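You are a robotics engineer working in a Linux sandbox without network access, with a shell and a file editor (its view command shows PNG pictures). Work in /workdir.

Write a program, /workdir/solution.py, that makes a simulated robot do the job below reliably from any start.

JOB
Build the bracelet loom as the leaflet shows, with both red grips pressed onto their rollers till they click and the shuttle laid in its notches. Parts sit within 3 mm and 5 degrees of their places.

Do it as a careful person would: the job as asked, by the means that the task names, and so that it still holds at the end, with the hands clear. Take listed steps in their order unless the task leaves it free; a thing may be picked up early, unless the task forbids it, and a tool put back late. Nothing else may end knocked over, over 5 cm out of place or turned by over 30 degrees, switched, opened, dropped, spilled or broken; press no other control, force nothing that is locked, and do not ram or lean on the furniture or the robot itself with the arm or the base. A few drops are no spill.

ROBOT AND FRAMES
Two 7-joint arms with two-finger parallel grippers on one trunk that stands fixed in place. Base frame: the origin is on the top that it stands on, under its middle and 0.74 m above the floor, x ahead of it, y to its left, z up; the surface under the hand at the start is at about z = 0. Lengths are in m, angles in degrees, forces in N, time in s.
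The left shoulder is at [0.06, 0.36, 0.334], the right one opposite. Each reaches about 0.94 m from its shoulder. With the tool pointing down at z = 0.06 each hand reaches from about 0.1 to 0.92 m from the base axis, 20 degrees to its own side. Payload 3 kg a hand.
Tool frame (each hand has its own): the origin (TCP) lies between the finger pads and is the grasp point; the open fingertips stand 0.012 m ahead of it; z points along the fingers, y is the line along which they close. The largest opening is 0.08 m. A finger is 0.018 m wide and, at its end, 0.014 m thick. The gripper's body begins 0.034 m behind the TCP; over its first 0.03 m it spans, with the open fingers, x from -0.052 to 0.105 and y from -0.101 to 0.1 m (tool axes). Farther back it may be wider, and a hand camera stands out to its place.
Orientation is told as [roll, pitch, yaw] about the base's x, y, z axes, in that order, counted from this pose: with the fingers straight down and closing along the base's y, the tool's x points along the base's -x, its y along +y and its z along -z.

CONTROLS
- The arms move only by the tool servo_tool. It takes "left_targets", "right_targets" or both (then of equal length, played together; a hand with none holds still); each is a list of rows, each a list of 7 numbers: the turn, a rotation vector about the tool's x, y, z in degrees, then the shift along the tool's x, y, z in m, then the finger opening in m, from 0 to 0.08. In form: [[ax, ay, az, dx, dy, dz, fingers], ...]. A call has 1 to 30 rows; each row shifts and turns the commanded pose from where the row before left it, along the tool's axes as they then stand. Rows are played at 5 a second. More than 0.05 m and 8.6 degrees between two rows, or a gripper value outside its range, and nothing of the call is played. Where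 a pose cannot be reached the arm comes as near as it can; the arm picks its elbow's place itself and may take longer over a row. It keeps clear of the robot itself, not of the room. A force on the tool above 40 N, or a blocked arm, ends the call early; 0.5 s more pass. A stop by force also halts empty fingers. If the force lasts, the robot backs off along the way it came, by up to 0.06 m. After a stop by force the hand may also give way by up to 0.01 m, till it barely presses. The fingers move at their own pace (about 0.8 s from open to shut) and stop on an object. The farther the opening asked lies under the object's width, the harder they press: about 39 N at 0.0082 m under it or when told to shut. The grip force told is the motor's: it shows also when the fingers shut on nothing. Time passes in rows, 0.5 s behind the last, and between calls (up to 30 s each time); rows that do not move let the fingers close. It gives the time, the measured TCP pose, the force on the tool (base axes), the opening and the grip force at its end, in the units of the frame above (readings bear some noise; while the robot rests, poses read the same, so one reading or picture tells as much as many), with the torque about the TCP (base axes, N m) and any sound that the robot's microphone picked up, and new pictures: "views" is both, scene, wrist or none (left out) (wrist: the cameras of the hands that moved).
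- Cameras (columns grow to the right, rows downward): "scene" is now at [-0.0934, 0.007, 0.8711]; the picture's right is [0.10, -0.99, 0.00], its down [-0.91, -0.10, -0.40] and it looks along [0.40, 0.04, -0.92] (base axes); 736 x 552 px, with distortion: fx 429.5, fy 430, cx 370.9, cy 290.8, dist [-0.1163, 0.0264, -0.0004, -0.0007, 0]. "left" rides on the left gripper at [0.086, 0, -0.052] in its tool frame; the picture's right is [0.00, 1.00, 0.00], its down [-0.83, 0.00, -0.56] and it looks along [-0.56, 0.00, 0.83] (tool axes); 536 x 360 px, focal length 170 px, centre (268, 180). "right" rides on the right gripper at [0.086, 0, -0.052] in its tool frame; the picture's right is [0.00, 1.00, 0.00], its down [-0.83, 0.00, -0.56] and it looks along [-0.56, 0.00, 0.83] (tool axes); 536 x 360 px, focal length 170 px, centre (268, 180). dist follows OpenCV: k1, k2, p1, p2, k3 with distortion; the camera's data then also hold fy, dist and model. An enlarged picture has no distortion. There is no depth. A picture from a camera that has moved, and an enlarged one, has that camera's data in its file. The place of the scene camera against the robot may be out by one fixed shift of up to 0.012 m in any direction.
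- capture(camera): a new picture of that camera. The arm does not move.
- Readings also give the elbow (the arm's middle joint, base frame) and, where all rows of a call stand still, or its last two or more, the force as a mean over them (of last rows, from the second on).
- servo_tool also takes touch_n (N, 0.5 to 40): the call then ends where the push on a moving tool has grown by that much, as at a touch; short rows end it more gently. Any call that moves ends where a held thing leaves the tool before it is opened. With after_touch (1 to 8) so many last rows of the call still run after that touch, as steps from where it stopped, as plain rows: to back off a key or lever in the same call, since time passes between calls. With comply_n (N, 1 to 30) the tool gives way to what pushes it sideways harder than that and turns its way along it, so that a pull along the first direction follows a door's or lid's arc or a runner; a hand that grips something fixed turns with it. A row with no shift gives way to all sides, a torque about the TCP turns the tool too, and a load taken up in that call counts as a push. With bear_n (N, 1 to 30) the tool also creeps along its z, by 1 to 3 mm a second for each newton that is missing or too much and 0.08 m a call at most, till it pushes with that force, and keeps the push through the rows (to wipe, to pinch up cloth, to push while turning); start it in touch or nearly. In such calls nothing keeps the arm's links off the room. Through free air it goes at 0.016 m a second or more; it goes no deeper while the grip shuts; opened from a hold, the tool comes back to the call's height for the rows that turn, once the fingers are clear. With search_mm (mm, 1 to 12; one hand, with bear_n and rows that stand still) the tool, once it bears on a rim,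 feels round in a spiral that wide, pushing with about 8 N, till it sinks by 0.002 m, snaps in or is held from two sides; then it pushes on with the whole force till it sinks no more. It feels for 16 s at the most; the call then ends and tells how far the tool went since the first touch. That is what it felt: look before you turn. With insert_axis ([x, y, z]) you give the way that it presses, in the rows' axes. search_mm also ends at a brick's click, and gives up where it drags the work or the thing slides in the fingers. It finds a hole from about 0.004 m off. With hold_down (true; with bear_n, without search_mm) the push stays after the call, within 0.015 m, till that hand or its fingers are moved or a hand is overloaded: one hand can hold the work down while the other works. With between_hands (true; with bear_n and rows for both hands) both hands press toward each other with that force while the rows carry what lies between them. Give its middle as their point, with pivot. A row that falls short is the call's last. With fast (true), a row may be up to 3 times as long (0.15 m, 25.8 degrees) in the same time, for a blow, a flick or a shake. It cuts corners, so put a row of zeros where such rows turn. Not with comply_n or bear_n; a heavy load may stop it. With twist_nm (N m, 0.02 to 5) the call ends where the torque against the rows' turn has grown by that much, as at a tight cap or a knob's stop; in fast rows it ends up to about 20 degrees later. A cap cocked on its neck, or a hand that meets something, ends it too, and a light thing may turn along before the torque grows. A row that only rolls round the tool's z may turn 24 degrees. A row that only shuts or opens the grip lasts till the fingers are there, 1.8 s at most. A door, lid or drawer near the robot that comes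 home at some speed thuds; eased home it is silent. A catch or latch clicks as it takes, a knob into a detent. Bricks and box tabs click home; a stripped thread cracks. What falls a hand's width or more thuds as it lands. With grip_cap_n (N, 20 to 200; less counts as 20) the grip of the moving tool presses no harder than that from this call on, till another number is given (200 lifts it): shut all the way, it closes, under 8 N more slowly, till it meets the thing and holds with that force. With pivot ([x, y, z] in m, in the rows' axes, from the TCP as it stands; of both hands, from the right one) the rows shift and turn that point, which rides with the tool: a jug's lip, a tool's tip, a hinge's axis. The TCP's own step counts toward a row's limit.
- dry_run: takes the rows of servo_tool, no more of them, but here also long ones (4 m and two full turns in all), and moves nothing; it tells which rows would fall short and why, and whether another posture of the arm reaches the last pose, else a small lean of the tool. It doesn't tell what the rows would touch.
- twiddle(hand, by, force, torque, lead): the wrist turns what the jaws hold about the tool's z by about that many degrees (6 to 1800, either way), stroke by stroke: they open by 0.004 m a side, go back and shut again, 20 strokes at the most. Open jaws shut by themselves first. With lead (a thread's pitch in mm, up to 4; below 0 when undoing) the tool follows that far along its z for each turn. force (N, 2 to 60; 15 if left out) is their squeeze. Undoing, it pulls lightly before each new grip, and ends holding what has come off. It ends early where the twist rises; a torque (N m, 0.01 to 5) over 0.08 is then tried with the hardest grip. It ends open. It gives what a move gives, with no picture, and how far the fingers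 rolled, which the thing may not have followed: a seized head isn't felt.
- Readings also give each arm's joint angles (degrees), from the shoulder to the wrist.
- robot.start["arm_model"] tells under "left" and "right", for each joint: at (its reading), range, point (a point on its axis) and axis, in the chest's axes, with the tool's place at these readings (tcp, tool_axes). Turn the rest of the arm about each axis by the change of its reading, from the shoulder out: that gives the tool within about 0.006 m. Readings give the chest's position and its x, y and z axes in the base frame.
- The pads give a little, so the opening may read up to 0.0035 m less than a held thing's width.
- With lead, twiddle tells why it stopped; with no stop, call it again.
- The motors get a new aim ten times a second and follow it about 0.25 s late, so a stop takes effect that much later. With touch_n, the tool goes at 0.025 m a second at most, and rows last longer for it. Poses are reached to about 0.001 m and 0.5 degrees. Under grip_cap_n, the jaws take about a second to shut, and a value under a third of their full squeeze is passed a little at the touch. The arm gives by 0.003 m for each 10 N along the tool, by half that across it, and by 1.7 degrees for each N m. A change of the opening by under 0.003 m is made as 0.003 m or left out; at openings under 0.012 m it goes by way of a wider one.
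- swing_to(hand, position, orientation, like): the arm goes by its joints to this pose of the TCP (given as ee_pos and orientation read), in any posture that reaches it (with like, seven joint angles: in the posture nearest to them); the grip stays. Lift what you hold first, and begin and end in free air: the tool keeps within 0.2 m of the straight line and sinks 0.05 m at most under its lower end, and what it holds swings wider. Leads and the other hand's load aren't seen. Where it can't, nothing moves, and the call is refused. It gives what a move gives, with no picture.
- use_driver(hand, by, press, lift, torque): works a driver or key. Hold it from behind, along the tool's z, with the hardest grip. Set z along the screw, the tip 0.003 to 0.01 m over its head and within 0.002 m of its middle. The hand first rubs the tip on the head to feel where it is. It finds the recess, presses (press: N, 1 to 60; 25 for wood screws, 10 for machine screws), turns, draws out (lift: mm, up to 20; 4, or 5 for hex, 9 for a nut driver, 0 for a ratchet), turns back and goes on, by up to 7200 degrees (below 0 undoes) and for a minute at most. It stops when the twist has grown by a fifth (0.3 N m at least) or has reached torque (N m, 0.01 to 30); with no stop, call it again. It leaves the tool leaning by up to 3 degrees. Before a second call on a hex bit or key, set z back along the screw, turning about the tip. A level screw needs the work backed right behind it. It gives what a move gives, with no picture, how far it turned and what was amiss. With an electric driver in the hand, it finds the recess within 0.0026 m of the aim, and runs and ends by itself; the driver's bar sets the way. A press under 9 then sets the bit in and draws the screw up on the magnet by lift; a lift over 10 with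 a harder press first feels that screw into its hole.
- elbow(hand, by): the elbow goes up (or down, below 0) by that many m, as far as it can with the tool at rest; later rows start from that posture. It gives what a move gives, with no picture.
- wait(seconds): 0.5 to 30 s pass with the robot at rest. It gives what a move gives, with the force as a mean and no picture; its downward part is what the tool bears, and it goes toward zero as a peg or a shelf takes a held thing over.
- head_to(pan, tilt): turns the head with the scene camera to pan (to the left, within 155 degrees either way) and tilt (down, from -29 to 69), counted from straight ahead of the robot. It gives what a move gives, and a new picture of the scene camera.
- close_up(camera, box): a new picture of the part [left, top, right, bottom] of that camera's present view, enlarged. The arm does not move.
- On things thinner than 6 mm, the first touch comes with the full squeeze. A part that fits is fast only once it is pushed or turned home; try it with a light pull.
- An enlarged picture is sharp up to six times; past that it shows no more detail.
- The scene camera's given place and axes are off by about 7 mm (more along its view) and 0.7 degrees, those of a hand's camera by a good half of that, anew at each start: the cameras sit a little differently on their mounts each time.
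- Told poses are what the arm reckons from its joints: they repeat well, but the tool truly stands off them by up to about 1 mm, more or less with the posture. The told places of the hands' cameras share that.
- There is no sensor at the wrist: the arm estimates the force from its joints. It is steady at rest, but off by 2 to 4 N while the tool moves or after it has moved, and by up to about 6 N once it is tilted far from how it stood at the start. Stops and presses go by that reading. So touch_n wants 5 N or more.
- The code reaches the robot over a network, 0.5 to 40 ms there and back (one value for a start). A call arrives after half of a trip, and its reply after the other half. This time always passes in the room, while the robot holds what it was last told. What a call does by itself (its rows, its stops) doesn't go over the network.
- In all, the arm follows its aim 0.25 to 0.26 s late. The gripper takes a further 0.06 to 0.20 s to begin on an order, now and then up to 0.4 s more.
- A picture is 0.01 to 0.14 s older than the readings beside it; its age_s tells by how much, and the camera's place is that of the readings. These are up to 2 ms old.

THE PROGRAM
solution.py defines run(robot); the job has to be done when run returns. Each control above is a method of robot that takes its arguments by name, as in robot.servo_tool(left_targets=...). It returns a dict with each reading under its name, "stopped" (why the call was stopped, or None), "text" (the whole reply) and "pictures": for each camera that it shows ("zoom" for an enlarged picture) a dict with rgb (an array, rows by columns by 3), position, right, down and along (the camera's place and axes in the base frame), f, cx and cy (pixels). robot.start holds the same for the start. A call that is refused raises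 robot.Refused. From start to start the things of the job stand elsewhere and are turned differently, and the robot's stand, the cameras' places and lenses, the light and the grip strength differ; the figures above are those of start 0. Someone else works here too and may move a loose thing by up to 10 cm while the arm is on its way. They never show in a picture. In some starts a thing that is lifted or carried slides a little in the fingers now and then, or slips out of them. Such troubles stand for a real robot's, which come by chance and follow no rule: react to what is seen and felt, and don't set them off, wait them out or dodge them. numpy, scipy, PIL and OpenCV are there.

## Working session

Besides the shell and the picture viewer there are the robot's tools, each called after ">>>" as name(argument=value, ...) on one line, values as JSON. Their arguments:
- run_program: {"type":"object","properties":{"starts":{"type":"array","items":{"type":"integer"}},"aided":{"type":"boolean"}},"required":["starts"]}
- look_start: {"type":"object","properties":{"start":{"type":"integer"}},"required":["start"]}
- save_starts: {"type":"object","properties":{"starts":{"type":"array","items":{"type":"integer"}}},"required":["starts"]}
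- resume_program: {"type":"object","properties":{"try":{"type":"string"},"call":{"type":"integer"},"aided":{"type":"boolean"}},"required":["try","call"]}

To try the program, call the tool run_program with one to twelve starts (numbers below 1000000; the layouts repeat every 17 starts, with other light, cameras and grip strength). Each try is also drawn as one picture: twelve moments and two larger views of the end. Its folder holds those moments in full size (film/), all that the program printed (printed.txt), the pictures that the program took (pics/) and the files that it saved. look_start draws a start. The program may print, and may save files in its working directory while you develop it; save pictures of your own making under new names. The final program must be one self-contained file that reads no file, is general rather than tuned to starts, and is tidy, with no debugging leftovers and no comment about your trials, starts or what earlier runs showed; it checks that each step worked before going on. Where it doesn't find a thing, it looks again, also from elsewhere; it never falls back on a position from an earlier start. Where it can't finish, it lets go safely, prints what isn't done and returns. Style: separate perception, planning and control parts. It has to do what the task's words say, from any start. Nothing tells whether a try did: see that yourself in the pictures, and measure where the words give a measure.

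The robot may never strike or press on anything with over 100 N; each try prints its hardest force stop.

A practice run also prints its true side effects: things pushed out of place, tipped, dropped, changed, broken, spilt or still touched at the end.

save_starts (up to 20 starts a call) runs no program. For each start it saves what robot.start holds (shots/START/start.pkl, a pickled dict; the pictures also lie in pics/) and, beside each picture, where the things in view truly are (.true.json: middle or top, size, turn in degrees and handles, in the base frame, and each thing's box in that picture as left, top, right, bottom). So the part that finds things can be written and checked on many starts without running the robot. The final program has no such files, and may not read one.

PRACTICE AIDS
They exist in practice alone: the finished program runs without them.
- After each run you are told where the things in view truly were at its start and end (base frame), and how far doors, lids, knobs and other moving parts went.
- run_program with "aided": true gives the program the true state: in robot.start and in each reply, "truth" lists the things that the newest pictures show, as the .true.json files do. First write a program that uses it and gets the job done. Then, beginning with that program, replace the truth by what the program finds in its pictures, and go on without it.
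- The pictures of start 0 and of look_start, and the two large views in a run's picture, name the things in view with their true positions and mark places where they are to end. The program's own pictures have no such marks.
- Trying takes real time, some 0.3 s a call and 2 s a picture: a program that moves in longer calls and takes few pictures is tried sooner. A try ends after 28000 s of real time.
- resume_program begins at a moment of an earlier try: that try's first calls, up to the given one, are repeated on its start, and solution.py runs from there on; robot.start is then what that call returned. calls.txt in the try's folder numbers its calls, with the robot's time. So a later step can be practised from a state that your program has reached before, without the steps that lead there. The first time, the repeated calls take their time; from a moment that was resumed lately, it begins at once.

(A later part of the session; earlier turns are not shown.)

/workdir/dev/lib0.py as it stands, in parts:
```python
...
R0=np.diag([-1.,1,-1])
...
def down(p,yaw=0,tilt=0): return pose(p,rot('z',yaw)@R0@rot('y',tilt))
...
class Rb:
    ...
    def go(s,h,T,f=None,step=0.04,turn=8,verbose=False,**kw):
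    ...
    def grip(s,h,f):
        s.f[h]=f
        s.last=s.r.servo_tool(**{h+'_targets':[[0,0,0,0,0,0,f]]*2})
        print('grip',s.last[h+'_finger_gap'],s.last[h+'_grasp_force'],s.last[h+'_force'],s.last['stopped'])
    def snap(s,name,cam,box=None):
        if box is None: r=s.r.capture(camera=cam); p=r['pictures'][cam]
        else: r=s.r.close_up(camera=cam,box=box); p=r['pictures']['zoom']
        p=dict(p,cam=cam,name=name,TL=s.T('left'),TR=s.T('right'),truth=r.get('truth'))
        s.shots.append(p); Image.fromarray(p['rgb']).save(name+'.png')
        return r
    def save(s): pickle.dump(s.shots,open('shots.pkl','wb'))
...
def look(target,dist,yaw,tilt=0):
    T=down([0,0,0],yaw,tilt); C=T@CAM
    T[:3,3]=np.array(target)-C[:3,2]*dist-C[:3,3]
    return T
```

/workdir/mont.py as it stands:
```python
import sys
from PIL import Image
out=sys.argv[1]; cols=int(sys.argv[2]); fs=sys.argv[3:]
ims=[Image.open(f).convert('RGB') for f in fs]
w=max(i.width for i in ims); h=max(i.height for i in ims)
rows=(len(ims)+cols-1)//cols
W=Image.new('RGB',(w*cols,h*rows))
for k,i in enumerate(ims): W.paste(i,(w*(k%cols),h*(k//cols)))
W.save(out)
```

View /tmp/a.png

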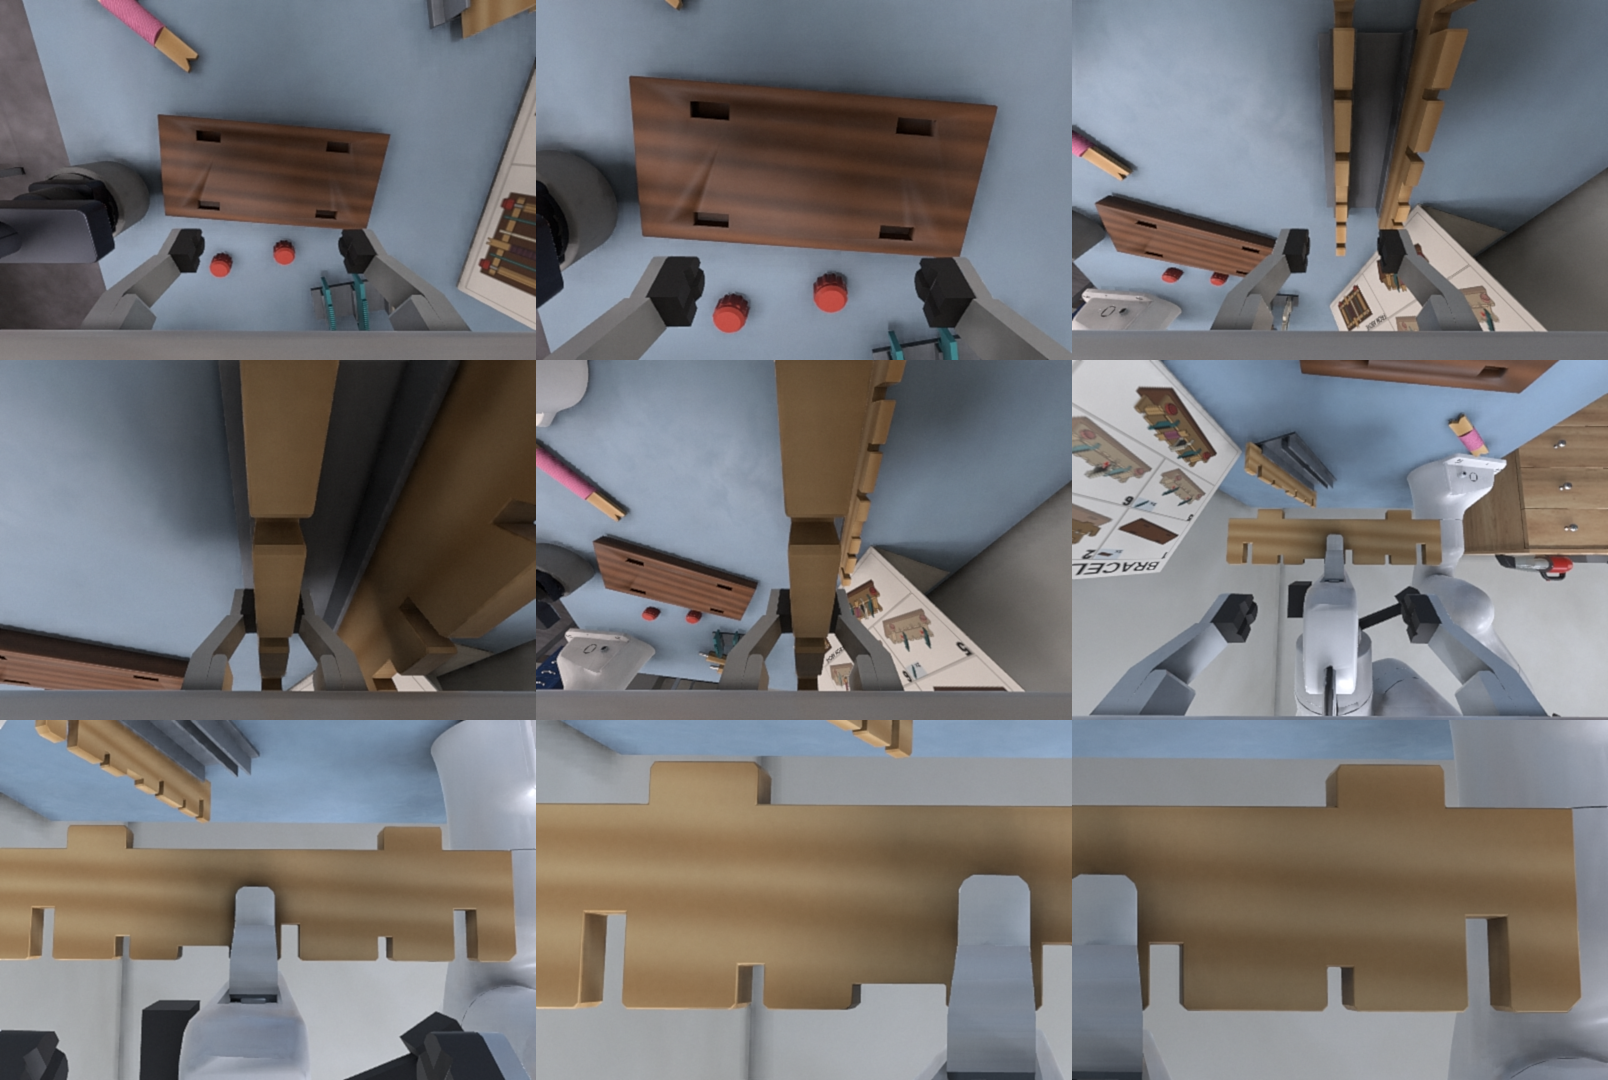

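```bash
cd /workdir && cat > dev/e2.py <<'E'
def run(robot):
    b=Rb(robot); t0=time.time()
    b.go('left',down([0.35,0.3,0.25],-90))
    b.go('left',look([0.33,-0.1,0.21],0.22,-90,-50))
    def show(name,p,yaw,z,op,off=0,back=True):
        b.go('right',down([*p,0.2],yaw),op)
        b.go('right',down([*p,z+0.07],yaw))
        b.snap(name+'_above','right',[133,70,403,280])
        b.go('right',down([*p,z],yaw),step=0.015)
        b.grip('right',0)
        b.go('right',down([*p,0.22],yaw),step=0.02)
        b.go('right',down([0.33,-0.1,0.22],0))
        b.snap(name+'_held','right',[88,60,448,330])
        b.snap(name+'_view','left',[198,130,338,230])
        if name=='grip':
            b.snap(name+'_view1','left',[238,165,298,210])
            b.go('right',down([0.33,-0.1,0.21],90,-70))
            b.snap(name+'_view2','left',[228,150,308,210])
            b.snap('hand_front','left',[98,66,438,294])
            b.go('right',down([0.33,-0.1,0.22],0))
        b.go('right',down([*p,0.22],yaw))
        b.go('right',down([*p,z+0.03],yaw))
        b.go('right',down([*p,z],yaw),step=0.01,touch_n=8)
        b.grip('right',op)
        b.go('right',down([*p,0.22],yaw))
    show('comb',[0.372,-0.183],102,0.034,0.03)
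    show('heddle',[0.426,-0.171],102,0.068,0.03)
    show('roller',[0.369,-0.399],-8,0.014,0.05)
    show('grip',[0.247,-0.089],50,0.014,0.06)
    b.go('right',down([0.33,-0.2,0.12],0),0.03)
    b.snap('hand_side','left',[150,90,386,270])
    b.go('right',down([0.33,-0.2,0.12],90))
    b.snap('hand_back','left',[150,90,386,270])
    b.go('right',down([0.33,-0.1,0.19],90))
    b.snap('finger_back','left',[208,135,328,225])
    b.go('right',down([0.4,-0.35,0.25],0))
    for like,T in (([40,-20,-30,150,-20,50,20],down([0.4,-0.25,0.2],0)),([-40,-30,50,150,40,50,20],down([0.4,-0.25,0.2],0)),([-40,-30,50,150,40,50,-150],down([0.4,-0.35,0.2],170))):
        o=Rot.from_matrix(T[:3,:3]@R0.T).as_euler('xyz',degrees=True)
        try:
            b.last=robot.swing_to(hand='right',position=T[:3,3].tolist(),orientation=o.tolist(),like=like)
            print('swing',like,b.last['time_s'],b.last['right_joint angles'],b.last['right_ee_pos'],b.last['right_orientation'],b.last['stopped'])
        except robot.Refused as e: print('refused',e)
    b.go('left',down([0.4,0.1,0.25],-90))
    b.go('left',down([0.3,0.15,0.25],-140,-30))
    b.snap('trunk1','left')
    b.go('left',down([0.2,0.1,0.3],-90,-30))
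    b.snap('trunk2','left')
    b.save(); print(time.time()-t0)
E
cat dev/lib0.py dev/e2.py > solution.py
```

```text
(no output)
```

>>> run_program(starts=[0], aided=true)

```text
start 0: the program ran to its end; ended at 121 s after 78 calls; force stops 0; side effects: none; picture: runs/004_start0/film.png
truly, at the start (base frame, m): loom base middle [0.225, 0.032, 0.011], turned 176.0 degrees; loom side middle [0.391, 0.31, 0.04], turned -69.0 degrees; warp roller middle [0.326, -0.308, 0.013], turned -105.0 degrees; warp comb middle [0.323, -0.193, 0.022], turned -78.0 degrees; loom side middle [0.451, 0.333, 0.04], turned -69.0 degrees; warp roller middle [0.369, -0.399, 0.013], turned -98.0 degrees; warp comb middle [0.372, -0.183, 0.022], turned -78.0 degrees; heddle middle [0.426, -0.171, 0.042], turned -78.0 degrees; shuttle middle [0.075, 0.21, 0.009], turned -38.0 degrees; roller grip middle [0.247, -0.089, 0.011], turned -89.0 degrees; roller grip middle [0.149, -0.113, 0.011], turned 160.0 degrees; leaflet middle [0.634, 0.05, 0.133], turned -90.0 degrees; parts rest middle [0.421, 0.321, 0.014], turned -69.0 degrees; parts rest middle [0.374, -0.182, 0.009], turned -78.0 degrees
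truly, at the end (base frame, m): loom base middle [0.225, 0.032, 0.011], turned 176.0 degrees; warp roller middle [0.326, -0.308, 0.013], turned -105.0 degrees; warp comb middle [0.323, -0.193, 0.022], turned -78.0 degrees; warp roller middle [0.369, -0.399, 0.013], turned -98.0 degrees; warp comb middle [0.372, -0.183, 0.022], turned -78.0 degrees; heddle middle [0.427, -0.17, 0.042], turned -78.0 degrees; shuttle middle [0.075, 0.21, 0.009], turned -38.0 degrees; roller grip middle [0.247, -0.089, 0.011], turned -88.0 degrees; roller grip middle [0.149, -0.113, 0.011], turned 160.0 degrees; parts rest middle [0.375, -0.182, 0.009], turned -78.0 degrees
err [-0.4  0.  -0.6] [0.55 0.1  0.31] F [1.9, 0.7, 0.9] q [-1.6, -16.4, 24.2, 168.4, 103.1, 68.0, -150.7] gap 0.0326
right t 86.4 at [0.3295, -0.0998, 0.2197] err [0.5 0.2 0.3] [ 0.1 -0.  -0.2] F [-0.1, -0.3, -1.8] q [-12.0, -35.5, 59.4, 155.8, 39.5, 51.5, 14.7] gap 0.0326
right t 88.3 at [0.2473, -0.0894, 0.2196] err [ 0.1 -0.5  0.4] [ 0.2 -0.1  0.2] F [0.6, -0.4, -0.6] q [11.4, -40.9, 49.4, 163.7, 38.6, 52.5, -22.8] gap 0.0326
right t 90.3 at [0.2472, -0.0886, 0.0437] err [-0.4  0.1  0.3] [-0.1  0.  -0.2] F [0.0, -1.0, 0.8] q [-37.4, -39.3, 113.4, 158.1, 84.7, 35.8, -51.8] gap 0.0326
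right t 92.0 at [0.247, -0.0886, 0.0145] err [-0.3  0.3 -0.5] [-0.1  0.  -0.2] F [-0.5, -1.1, 0.4] q [-43.4, -43.7, 121.1, 155.2, 92.3, 36.4, -56.5] gap 0.0326
grip 0.0596 0.2 [-0.5, -1.2, 0.6] None
right t 95.0 at [0.2463, -0.0887, 0.2198] err [0.2 0.7 0.2] [ 0.1 -0.  -0.1] F [-0.6, 0.6, -2.7] q [-0.2, -52.4, 61.1, 162.0, 51.4, 62.4, -32.5] gap 0.0596
right t 97.0 at [0.3304, -0.2006, 0.1207] err [-0.4 -0.6 -0.7] [0.1 0.  0.3] F [1.4, 0.3, -0.6] q [-34.4, -38.5, 81.9, 166.0, 65.9, 42.4, -13.2] gap 0.0295
right t 100.1 at [0.3299, -0.1996, 0.1186] err [-0.4  0.1  1.4] [ 0.2 -0.1 -0.4] F [-0.5, -0.5, -1.0] q [-26.7, -23.6, 71.4, 168.2, 50.6, 29.3, -93.9] gap 0.0295
right t 101.5 at [0.331, -0.1005, 0.1902] err [ 0.5 -1.  -0.2] [-0.1  0.3  0.2] F [-0.9, -2.9, -1.9] q [-19.5, -35.5, 69.0, 156.2, 45.9, 48.7, -79.0] gap 0.0295
right t 104.5 at [0.3991, -0.3508, 0.2489] err [ 0.9 -0.8  1.1] [-0.3 -0.1  0.4] F [1.1, 0.7, -1.2] q [-50.4, -48.6, 53.7, 159.3, 43.4, 62.6, -31.4] gap 0.0295
swing [40, -20, -30, 150, -20, 50, 20] 107.8 [40.4, -22.0, -25.0, 162.0, -14.5, 38.9, 28.2] [0.4001, -0.2499, 0.2003] [0.1, -0.1, 0.1] None
swing [-40, -30, 50, 150, 40, 50, 20] 110.4 [-17.8, -25.3, 39.8, 161.6, 25.1, 40.8, -0.4] [0.4001, -0.2501, 0.2003] [0.3, -0.3, 0.2] None
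swing [-40, -30, 50, 150, 40, 50, -150] 115.2 [-14.4, -24.8, 18.4, 165.2, 12.5, 39.0, -177.4] [0.3998, -0.3501, 0.1999] [-0.3, 0.2, 170.1] None
left t 117.1 at [0.4002, 0.1005, 0.25] err [0.5 0.2 0. ] [0.  0.  0.1] F [-0.5, -0.8, -0.1] q [43.2, -14.0, -5.9, 147.3, -2.0, 46.7, -51.3] gap 0.0799
left t 119.2 at [0.2999, 0.1498, 0.2499] err [-0.1  0.1  0.2] [-0.25  0.2   0.09] F [1.9, 0.2, 0.2] q [55.1, -31.5, -28.3, 160.7, 16.5, 58.4, -118.3] gap 0.0799
left t 121.5 at [0.2011, 0.1002, 0.2999] err [ 0.2  1.1 -0. ] [-0.05  0.2  -0.26] F [0.6, 1.5, 0.5] q [-6.7, -99.0, 49.2, 173.8, 80.7, 102.1, -84.8] gap 0.0799
161.98671889305115
```

```bash
cd /workdir/runs/004_start0 && grep -E "^grip|STOP" printed.txt; python3 ../../mont.py /tmp/a.png 3 comb_view.png heddle_view.png roller_view.png grip_view1.png grip_view2.png hand_front.png hand_side.png hand_back.png finger_back.png trunk1.png trunk2.png grip_held.png comb_held.png heddle_held.png roller_held.png
```

```text
grip 0.0052 39.3 [-3.1, -1.4, 19.8] None
STOP stopped in row 3 (right hand): the force on the tool changed by as much as was asked; the commanded pose now lies on the row's line, as far along as the tool got
grip 0.0302 0.2 [0.2, -0.5, 0.8] None
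grip 0.0074 39.1 [1.7, -1.0, 0.1] None
grip 0.0304 0.0 [-0.1, -2.7, 2.8] None
grip 0.0254 38.7 [1.2, -2.0, 0.6] None
STOP stopped in row 4 (right hand): the force on the tool changed by as much as was asked; the commanded pose now lies on the row's line, as far along as the tool got
grip 0.0502 0.0 [0.1, 0.4, -0.9] None
grip 0.0326 38.7 [0.8, 0.2, 1.2] None
grip 0.0596 0.2 [-0.5, -1.2, 0.6] None
```

View /tmp/a.png

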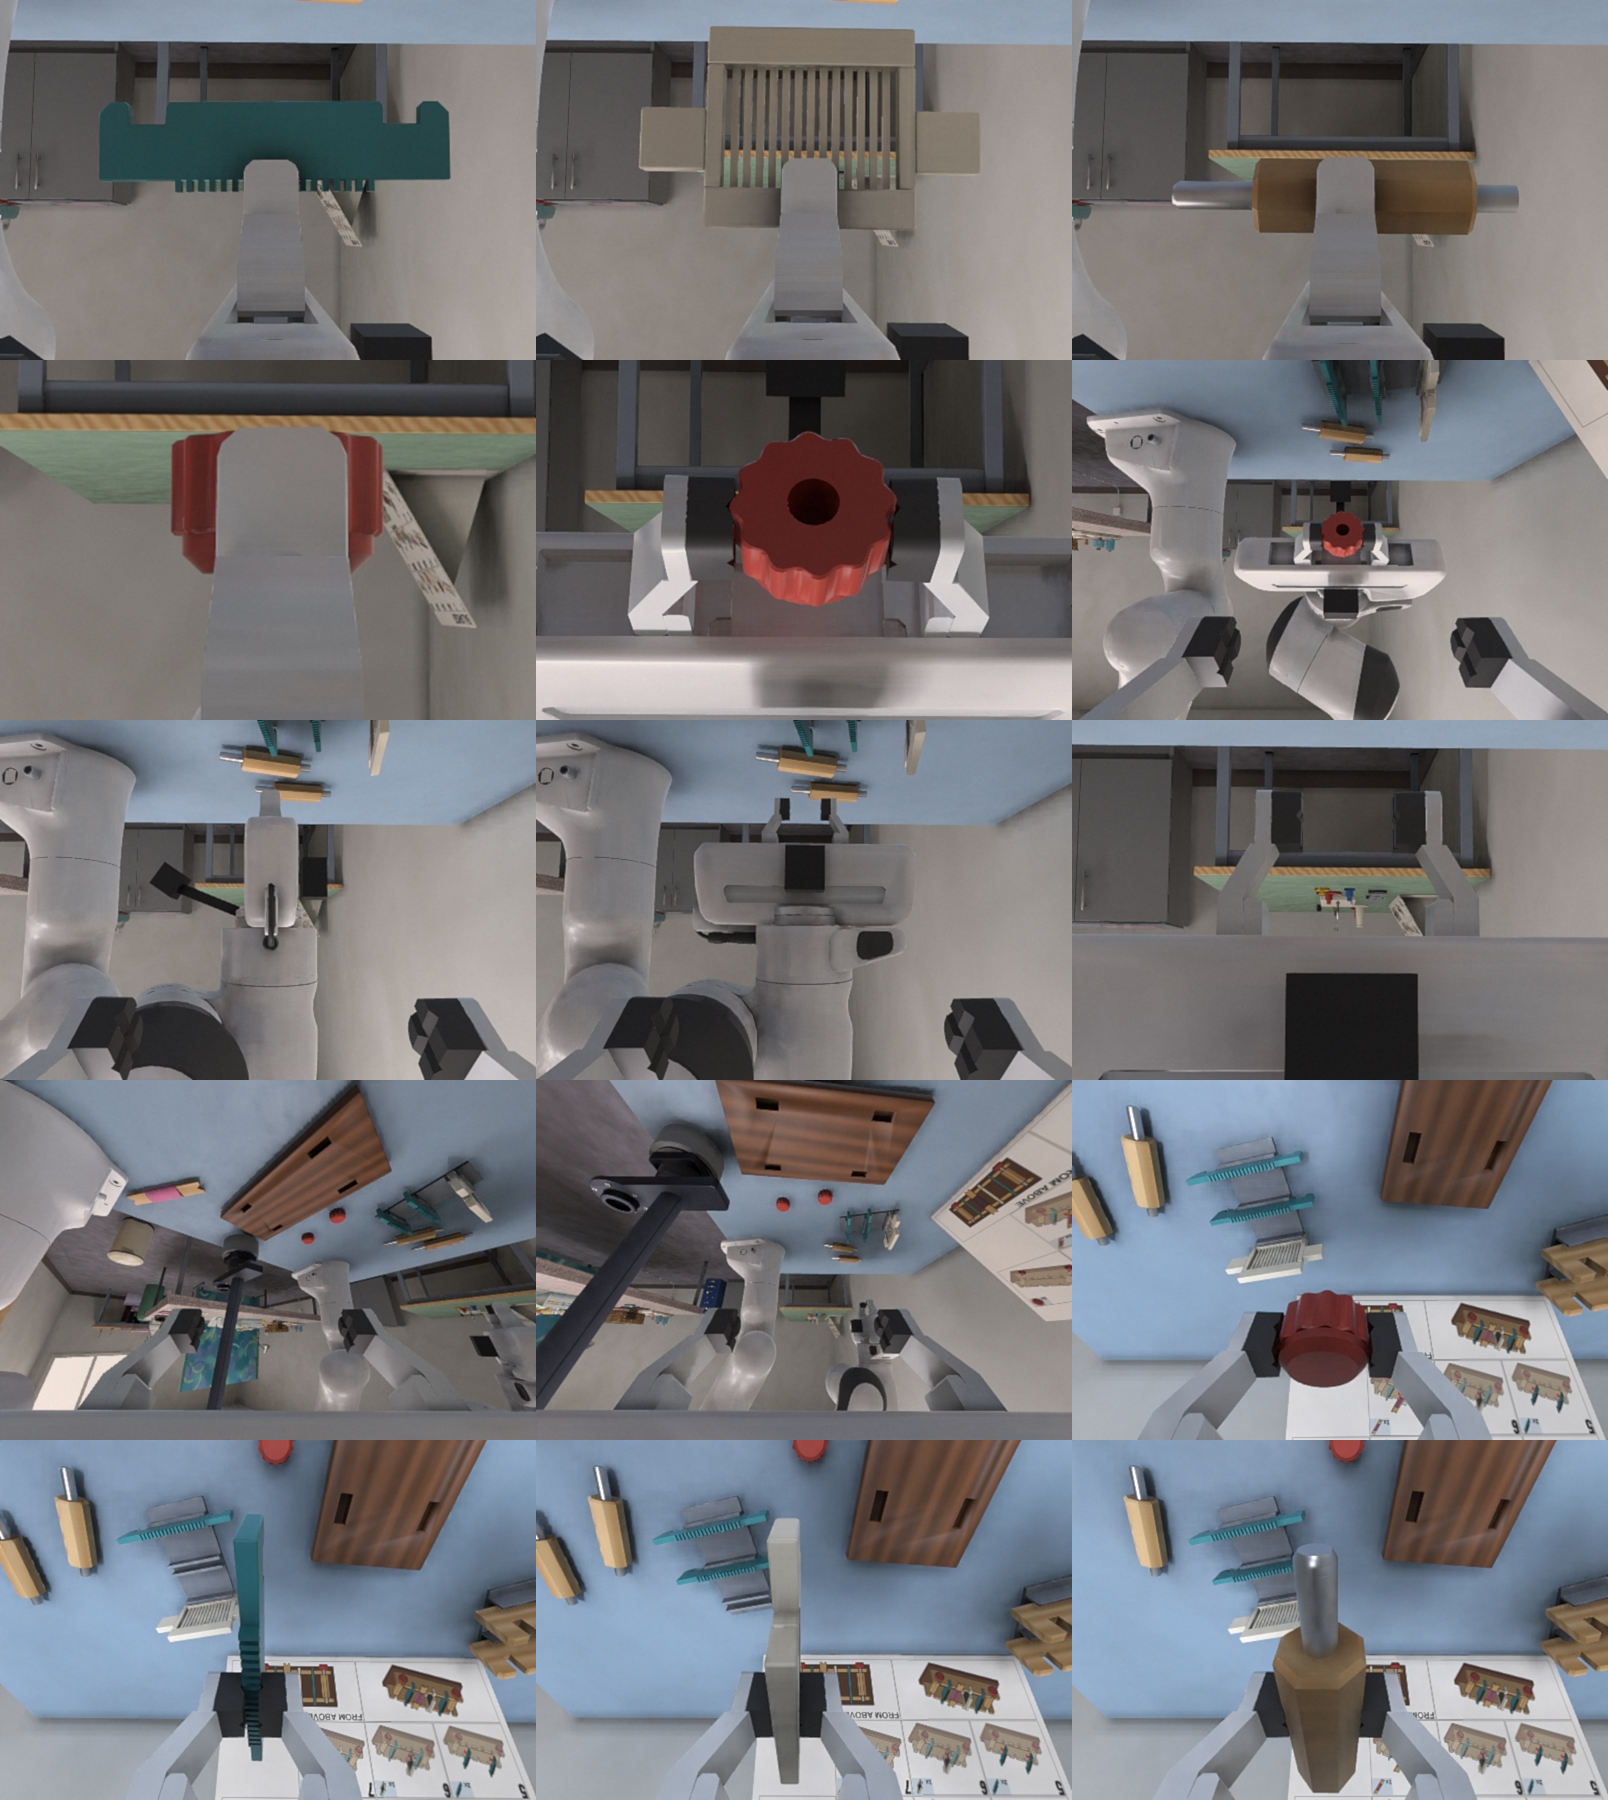

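```bash
cd /workdir && cat > dev/p0_geometry.py <<'E'
"""Builds the bracelet loom with two arms.

The file has six parts: geometry, the models of the kit and the robot, perception, planning,
control, and the job itself. Lengths are in metres, angles in degrees unless a name says
otherwise, and poses are 4 x 4 matrices.
"""
import itertools
from dataclasses import dataclass, field

import cv2
import numpy as np
from scipy.ndimage import gaussian_filter1d
from scipy.spatial import ConvexHull
from scipy.spatial.transform import Rotation

# ======================================================================================
# Geometry
# ======================================================================================

MM = 0.001
UP = np.array([0.0, 0.0, 1.0])


def shift(x=0.0, y=0.0, z=0.0):
    pose = np.eye(4)
    pose[:3, 3] = x, y, z
    return pose


def turn(axis, degrees):
    i, j = {"x": (1, 2), "y": (2, 0), "z": (0, 1)}[axis]
    cos, sin = np.cos(np.radians(degrees)), np.sin(np.radians(degrees))
    pose = np.eye(4)
    pose[i, i], pose[i, j], pose[j, i], pose[j, j] = cos, -sin, sin, cos
    return pose


def make_pose(rotation, position):
    pose = np.eye(4)
    pose[:3, :3], pose[:3, 3] = rotation, position
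    return pose


def inverse(pose):
    return make_pose(pose[:3, :3].T, -pose[:3, :3].T @ pose[:3, 3])


def apply(pose, points):
    return np.asarray(points) @ pose[:3, :3].T + pose[:3, 3]


def moved(pose, offset):
    """The pose shifted by an offset that is given in the outer frame."""
    return make_pose(pose[:3, :3], pose[:3, 3] + offset)


def from_twist(twist):
    return make_pose(Rotation.from_rotvec(twist[3:]).as_matrix(), twist[:3])


def to_twist(pose):
    """Shift and rotation vector (radians) of a pose."""
    return np.r_[pose[:3, 3], Rotation.from_matrix(pose[:3, :3]).as_rotvec()]


def separation(a, b):
    """Distance and angle between two poses."""
    twist = to_twist(inverse(a) @ b)
    return np.linalg.norm(twist[:3]), np.degrees(np.linalg.norm(twist[3:]))


def between(a, b, share):
    return a @ from_twist(to_twist(inverse(a) @ b) * share)


def unit(vectors):
    return vectors / np.maximum(np.linalg.norm(vectors, axis=-1, keepdims=True), 1e-12)


def dot(a, b):
    return np.sum(a * b, axis=-1)


def heading(vector):
    return np.degrees(np.arctan2(vector[1], vector[0]))


def box(xs, ys, zs):
    """Corners of a box whose spans are given in millimetres."""
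    return np.array(list(itertools.product(xs, ys, zs))) * MM


def plate(outline, thickness):
    """Corners of a convex outline in x and z, extruded along y; in millimetres."""
    return np.array([(x, y, z) for x, z in outline for y in (-thickness / 2, thickness / 2)]) * MM


def lathe(rings, corners, phase=0.0):
    """Corners of a convex solid round the x axis from (x, radius) rings; in millimetres."""
    angles = (np.arange(corners) + phase) * 2 * np.pi / corners
    return np.array([(x, r * np.cos(a), r * np.sin(a)) for x, r in rings for a in angles]) * MM


class Shape:
    """A solid made of convex pieces, each a pair of corners and colour name."""

    SPACING = 1.5 * MM

    def __init__(self, pieces, bevel=0.0):
        self.pieces = [corners for corners, _ in pieces]
        self.colours = [colour for _, colour in pieces]
        self.bevel = bevel
        self.corners = np.vstack(self.pieces)
        self.low, self.high = self.corners.min(axis=0), self.corners.max(axis=0)
        self.radius = np.linalg.norm(self.corners, axis=1).max()
        self.planes = [self._planes_of(corners) for corners in self.pieces]
        self._sample_edges()

    @staticmethod
    def _planes_of(corners):
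        planes = ConvexHull(corners).equations
        return planes[np.unique(planes.round(5) + 0.0, axis=0, return_index=True)[1]]

    def _sample_edges(self):
        """Points along the outer edges, with the direction and the two face normals at each."""
        rows = []
        for index, (corners, planes) in enumerate(zip(self.pieces, self.planes)):
            on_face = np.abs(corners @ planes[:, :3].T + planes[:, 3]) < 1e-7
            for i, j in itertools.combinations(range(len(planes)), 2):
                ends = corners[on_face[:, i] & on_face[:, j]]
                if len(ends) < 2:
                    continue
                along = unit(np.cross(planes[i, :3], planes[j, :3]))
                start, length = ends[np.argmin(ends @ along)], np.ptp(ends @ along)
                count = max(1, round(length / self.SPACING))
                for k in range(count):
                    point = start + along * length * (k + 0.5) / count
                    rows.append([*point, *along, *planes[i, :3], *planes[j, :3], index])
        rows = np.array(rows)
        point, along, first, second = (rows[:, k:k + 3] for k in (0, 3, 6, 9))
        outer = np.ones(len(rows), bool)
        for normal, onward in ((first, np.cross(along, first)), (second, np.cross(second, along))):
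            outer &= self.distance(point + 0.2 * MM * onward - 0.005 * MM * normal) > 0
        self.edge_points, self.edge_directions = point[outer], along[outer]
        self.edge_normals = first[outer], second[outer]
        self.edge_colours = np.array(self.colours)[rows[outer, 12].astype(int)]

    def distance(self, points):
        """A lower bound of the distance from each point to the solid; negative inside."""
        return np.min([(points @ p[:, :3].T + p[:, 3]).max(axis=-1) for p in self.planes], axis=0)

    def hides(self, eye, points):
        """Tells for each point whether the solid lies between it and the eye."""
        rays = points - eye
        hidden = np.zeros(len(points), bool)
        near = np.flatnonzero(np.linalg.norm(np.cross(unit(rays), eye), axis=1) < self.radius)
        for planes in self.planes if len(near) else ():
            slope = rays[near] @ planes[:, :3].T
            slope[np.abs(slope) < 1e-12] = 1e-12
            crossing = -(planes[:, :3] @ eye + planes[:, 3] + 0.05 * MM) / slope
            enters = np.where(slope < 0, crossing, 0).max(axis=1).clip(min=0)
            leaves = np.where(slope > 0, crossing, 1).min(axis=1).clip(max=1)
            hidden[near] |= enters < leaves
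        return hidden
E
cat > dev/t_colour.py <<'E'
exec(open('dev/p0_geometry.py').read())
import pickle,json
def proj(p,X):
    R=np.array([p['right'],p['down'],p['along']]); x=(X-p['position'])@R.T
    K=np.array([[p['f'],0,p['cx']],[0,p.get('fy',p['f']),p['cy']],[0,0,1]])
    return cv2.projectPoints(x[None].astype(float),np.zeros(3),np.zeros(3),K,p.get('dist',np.zeros(5)))[0][:,0]
def ch(c): c=np.log(c+4.); return np.array([c[0]-c[1],c[2]-c[1]])
for s in range(17):
    st=pickle.load(open(f'shots/{s}/start.pkl','rb')); out=[]
    for cam in ('scene','left','right'):
        im=st['pictures'][cam]['rgb'].astype(float)
        L=np.log(im+4); br=L[...,2]-L[...,0]
        m=br>np.percentile(br,80)
        tb=np.median(im[m],axis=0)
        out.append(f"{tb.astype(int)} {ch(tb).round(2)} mean{ch(im.mean((0,1))).round(2)}")
    print(s,' | '.join(out))
for run in ('003_start0','004_start0'):
  for p in pickle.load(open(f'runs/{run}/shots.pkl','rb'))[::2]:
        im=p['rgb'].astype(float)
        L=np.log(im+4); br=L[...,2]-L[...,0]
        m=br>np.percentile(br,88)
        tb=np.median(im[m],axis=0)
        print(p['name'],p['cam'],tb,ch(tb).round(2),im.mean((0,1)).round())
E
python3 dev/t_colour.py
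```

```text
0 [122 146 174] [-0.17  0.17] mean[-0.05  0.08] | [76 85 95] [-0.11  0.11] mean[0.02 0.  ] | [116 138 163] [-0.17  0.16] mean[-0.06  0.07]
1 [103 117 132] [-0.12  0.12] mean[0.   0.02] | [100 115 131] [-0.13  0.13] mean[-0.    0.02] | [150 179 205] [-0.17  0.13] mean[-0.06  0.04]
2 [ 93 107 124] [-0.13  0.14] mean[-0.02  0.05] | [112 135 156] [-0.18  0.14] mean[-0.05  0.05] | [134 150 167] [-0.11  0.1 ] mean[0.01 0.01]
3 [111 114 121] [-0.03  0.06] mean[ 0.1  -0.04] | [117 131 143] [-0.11  0.09] mean[ 0.02 -0.03] | [145 157 175] [-0.08  0.11] mean[0.02 0.03]
4 [110 123 131] [-0.11  0.06] mean[ 0.02 -0.04] | [112 122 130] [-0.08  0.06] mean[ 0.03 -0.04] | [130 145 155] [-0.11  0.06] mean[ 0.01 -0.02]
5 [ 96 118 137] [-0.2   0.14] mean[-0.06  0.05] | [117 133 148] [-0.12  0.1 ] mean[ 0.01 -0.01] | [107 130 149] [-0.19  0.13] mean[-0.06  0.04]
6 [107 126 145] [-0.16  0.14] mean[-0.02  0.04] | [114 130 151] [-0.13  0.15] mean[-0.    0.04] | [122 142 165] [-0.15  0.15] mean[-0.04  0.06]
7 [118 134 145] [-0.12  0.08] mean[-0.   -0.01] | [ 97 107 108] [-0.09  0.01] mean[ 0.03 -0.08] | [145 155 163] [-0.06  0.05] mean[ 0.04 -0.04]
8 [121 143 163] [-0.16  0.13] mean[-0.03  0.05] | [101 121 137] [-0.17  0.12] mean[-0.04  0.  ] | [133 154 173] [-0.14  0.11] mean[-0.04  0.03]
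9 [113 115 125] [-0.02  0.08] mean[ 0.1  -0.02] | [164 161 166] [0.02 0.03] mean[ 0.05 -0.04] | [135 149 166] [-0.1   0.11] mean[0.01 0.02]
10 [ 94 106 120] [-0.12  0.12] mean[0.01 0.04] | [ 86 100 115] [-0.14  0.13] mean[-0.02  0.04] | [125 141 161] [-0.12  0.13] mean[-0.01  0.05]
11 [104 120 136] [-0.14  0.12] mean[-0.02  0.03] | [109 129 143] [-0.16  0.1 ] mean[-0.02 -0.01] | [129 148 163] [-0.13  0.09] mean[-0.01  0.01]
12 [106 121 135] [-0.13  0.11] mean[-0.    0.01] | [ 91 108 123] [-0.16  0.13] mean[-0.04  0.02] | [116 139 163] [-0.18  0.16] mean[-0.05  0.07]
13 [106 127 144] [-0.17  0.12] mean[-0.05  0.04] | [ 98 110 118] [-0.11  0.07] mean[ 0.03 -0.04] | [138 162 181] [-0.16  0.11] mean[-0.04  0.02]
14 [111 132 146] [-0.17  0.1 ] mean[-0.04  0.01] | [ 89 104 117] [-0.15  0.11] mean[-0.02  0.01] | [ 86 103 119] [-0.17  0.14] mean[-0.05  0.04]
15 [113 128 143] [-0.12  0.11] mean[-0.    0.03] | [ 94 113 128] [-0.18  0.12] mean[-0.05  0.02] | [133 155 174] [-0.15  0.11] mean[-0.04  0.02]
16 [119 142 156] [-0.17  0.09] mean[-0.04  0.01] | [ 96 114 126] [-0.17  0.1 ] mean[-0.03 -0.01] | [139 160 175] [-0.14  0.09] mean[-0.02 -0.  ]
L0 left [103. 116. 129.] [-0.11  0.1 ] [105. 106. 112.]
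L1 left [ 96. 108. 122.] [-0.11  0.12] [107. 108. 113.]
L2 left [105. 118. 133.] [-0.11  0.12] [112. 114. 120.]
L3 left [105. 119. 134.] [-0.12  0.12] [124. 126. 133.]
L4 left [100. 112. 127.] [-0.11  0.12] [120. 119. 123.]
R0 right [102. 122. 145.] [-0.17  0.17] [111. 119. 132.]
R1 right [106. 128. 151.] [-0.18  0.16] [116. 125. 139.]
R2 right [111. 133. 158.] [-0.18  0.17] [114. 125. 142.]
S scene [109. 131. 158.] [-0.18  0.18] [128. 133. 144.]
sideabove left [103. 117. 131.] [-0.12  0.11] [113. 115. 120.]
sideheld1 left [103. 117. 131.] [-0.12  0.11] [114. 113. 116.]
sideviewz right [123. 148. 173.] [-0.18  0.15] [134. 133. 132.]
sideviewz2 right [114. 131. 152.] [-0.13  0.14] [122. 116. 110.]
comb_above right [ 68. 102. 117.] [-0.39  0.13] [107. 121. 136.]
comb_view left [37. 69. 71.] [-0.58  0.03] [111. 113. 113.]
heddle_held right [110. 133. 156.] [-0.18  0.16] [129. 137. 148.]
roller_above right [107. 129. 153.] [-0.18  0.17] [ 99. 112. 127.]
roller_view left [142. 156. 174.] [-0.09  0.11] [114. 111. 109.]
grip_held right [107. 129. 153.] [-0.18  0.17] [128. 135. 147.]
grip_view1 left [69. 70. 75.] [-0.01  0.07] [111. 105. 100.]
hand_front left [108. 121. 135.] [-0.11  0.11] [126. 124. 126.]
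hand_back left [123. 137. 153.] [-0.1   0.11] [116. 116. 118.]
trunk1 left [ 96. 109. 122.] [-0.12  0.11] [109. 109. 112.]
```

```bash
cd /workdir && cat > dev/t_rect.py <<'E'
exec(open('dev/p0_geometry.py').read())
import pickle
from PIL import Image
S={}
for run in ('003_start0','004_start0'):
  for p in pickle.load(open(f'runs/{run}/shots.pkl','rb')): S[p['name']]=p
def rect(p,T,xs,zs,s,grid=10):
    X,Z=np.meshgrid(np.arange(xs[0],xs[1],1/s),np.arange(zs[1],zs[0],-1/s))
    P=apply(T,np.stack([X,0*X,Z],-1)*MM)
    R=np.array([p['right'],p['down'],p['along']]); x=(P-p['position'])@R.T
    u=(x[...,0]/x[...,2]*p['f']+p['cx']-.5).astype('f4'); v=(x[...,1]/x[...,2]*p['f']+p['cy']-.5).astype('f4')
    im=cv2.remap(p['rgb'],u,v,cv2.INTER_CUBIC); o=im.copy()
    for g in range(int(np.ceil(xs[0]/grid))*grid,xs[1],grid):
        c=int((g-xs[0])*s); cv2.line(o,(c,0),(c,im.shape[0]),(255,255,0),1); cv2.putText(im,str(g),(c+1,10),0,0.35,(255,0,0)); cv2.putText(o,str(g),(c+1,10),0,0.35,(255,0,0))
    for g in range(int(np.ceil(zs[0]/grid))*grid,zs[1],grid):
        c=int((zs[1]-g)*s); cv2.line(o,(0,c),(im.shape[1],c),(255,255,0),1); cv2.putText(im,str(g),(1,c-1),0,0.35,(255,0,0)); cv2.putText(o,str(g),(1,c-1),0,0.35,(255,0,0))
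    return cv2.addWeighted(im,0.7,o,0.3,0)
if __name__=='__main__':
    ims=[rect(S['sideviewz'],shift(0.33,0.114,0.186),(-135,135),(-25,70),6),
    np.hstack([rect(S['comb_view'],shift(0.33,-0.097,0.19),(-68,67),(-25,45),6),
    rect(S['roller_view'],shift(0.33,-0.1,0.22),(-68,67),(-25,45),6)]),
    np.hstack([rect(S['heddle_view'],shift(0.33,-0.096,0.158),(-68,67),(-10,80),6),
    rect(S['finger_back'],shift(0.331,-0.1005,0.19),(-68,67),(-25,65),6)]),
    np.hstack([rect(S['hand_side'],shift(0.33,-0.2,0.12),(-135,135),(-20,200),3,20),
    rect(S['hand_back'],shift(0.33,-0.2,0.12),(-135,135),(-20,200),3,20)])]
    Image.fromarray(np.vstack(ims)).save('/tmp/a.png')
E
python3 dev/t_rect.py
```

```text
(no output)
```

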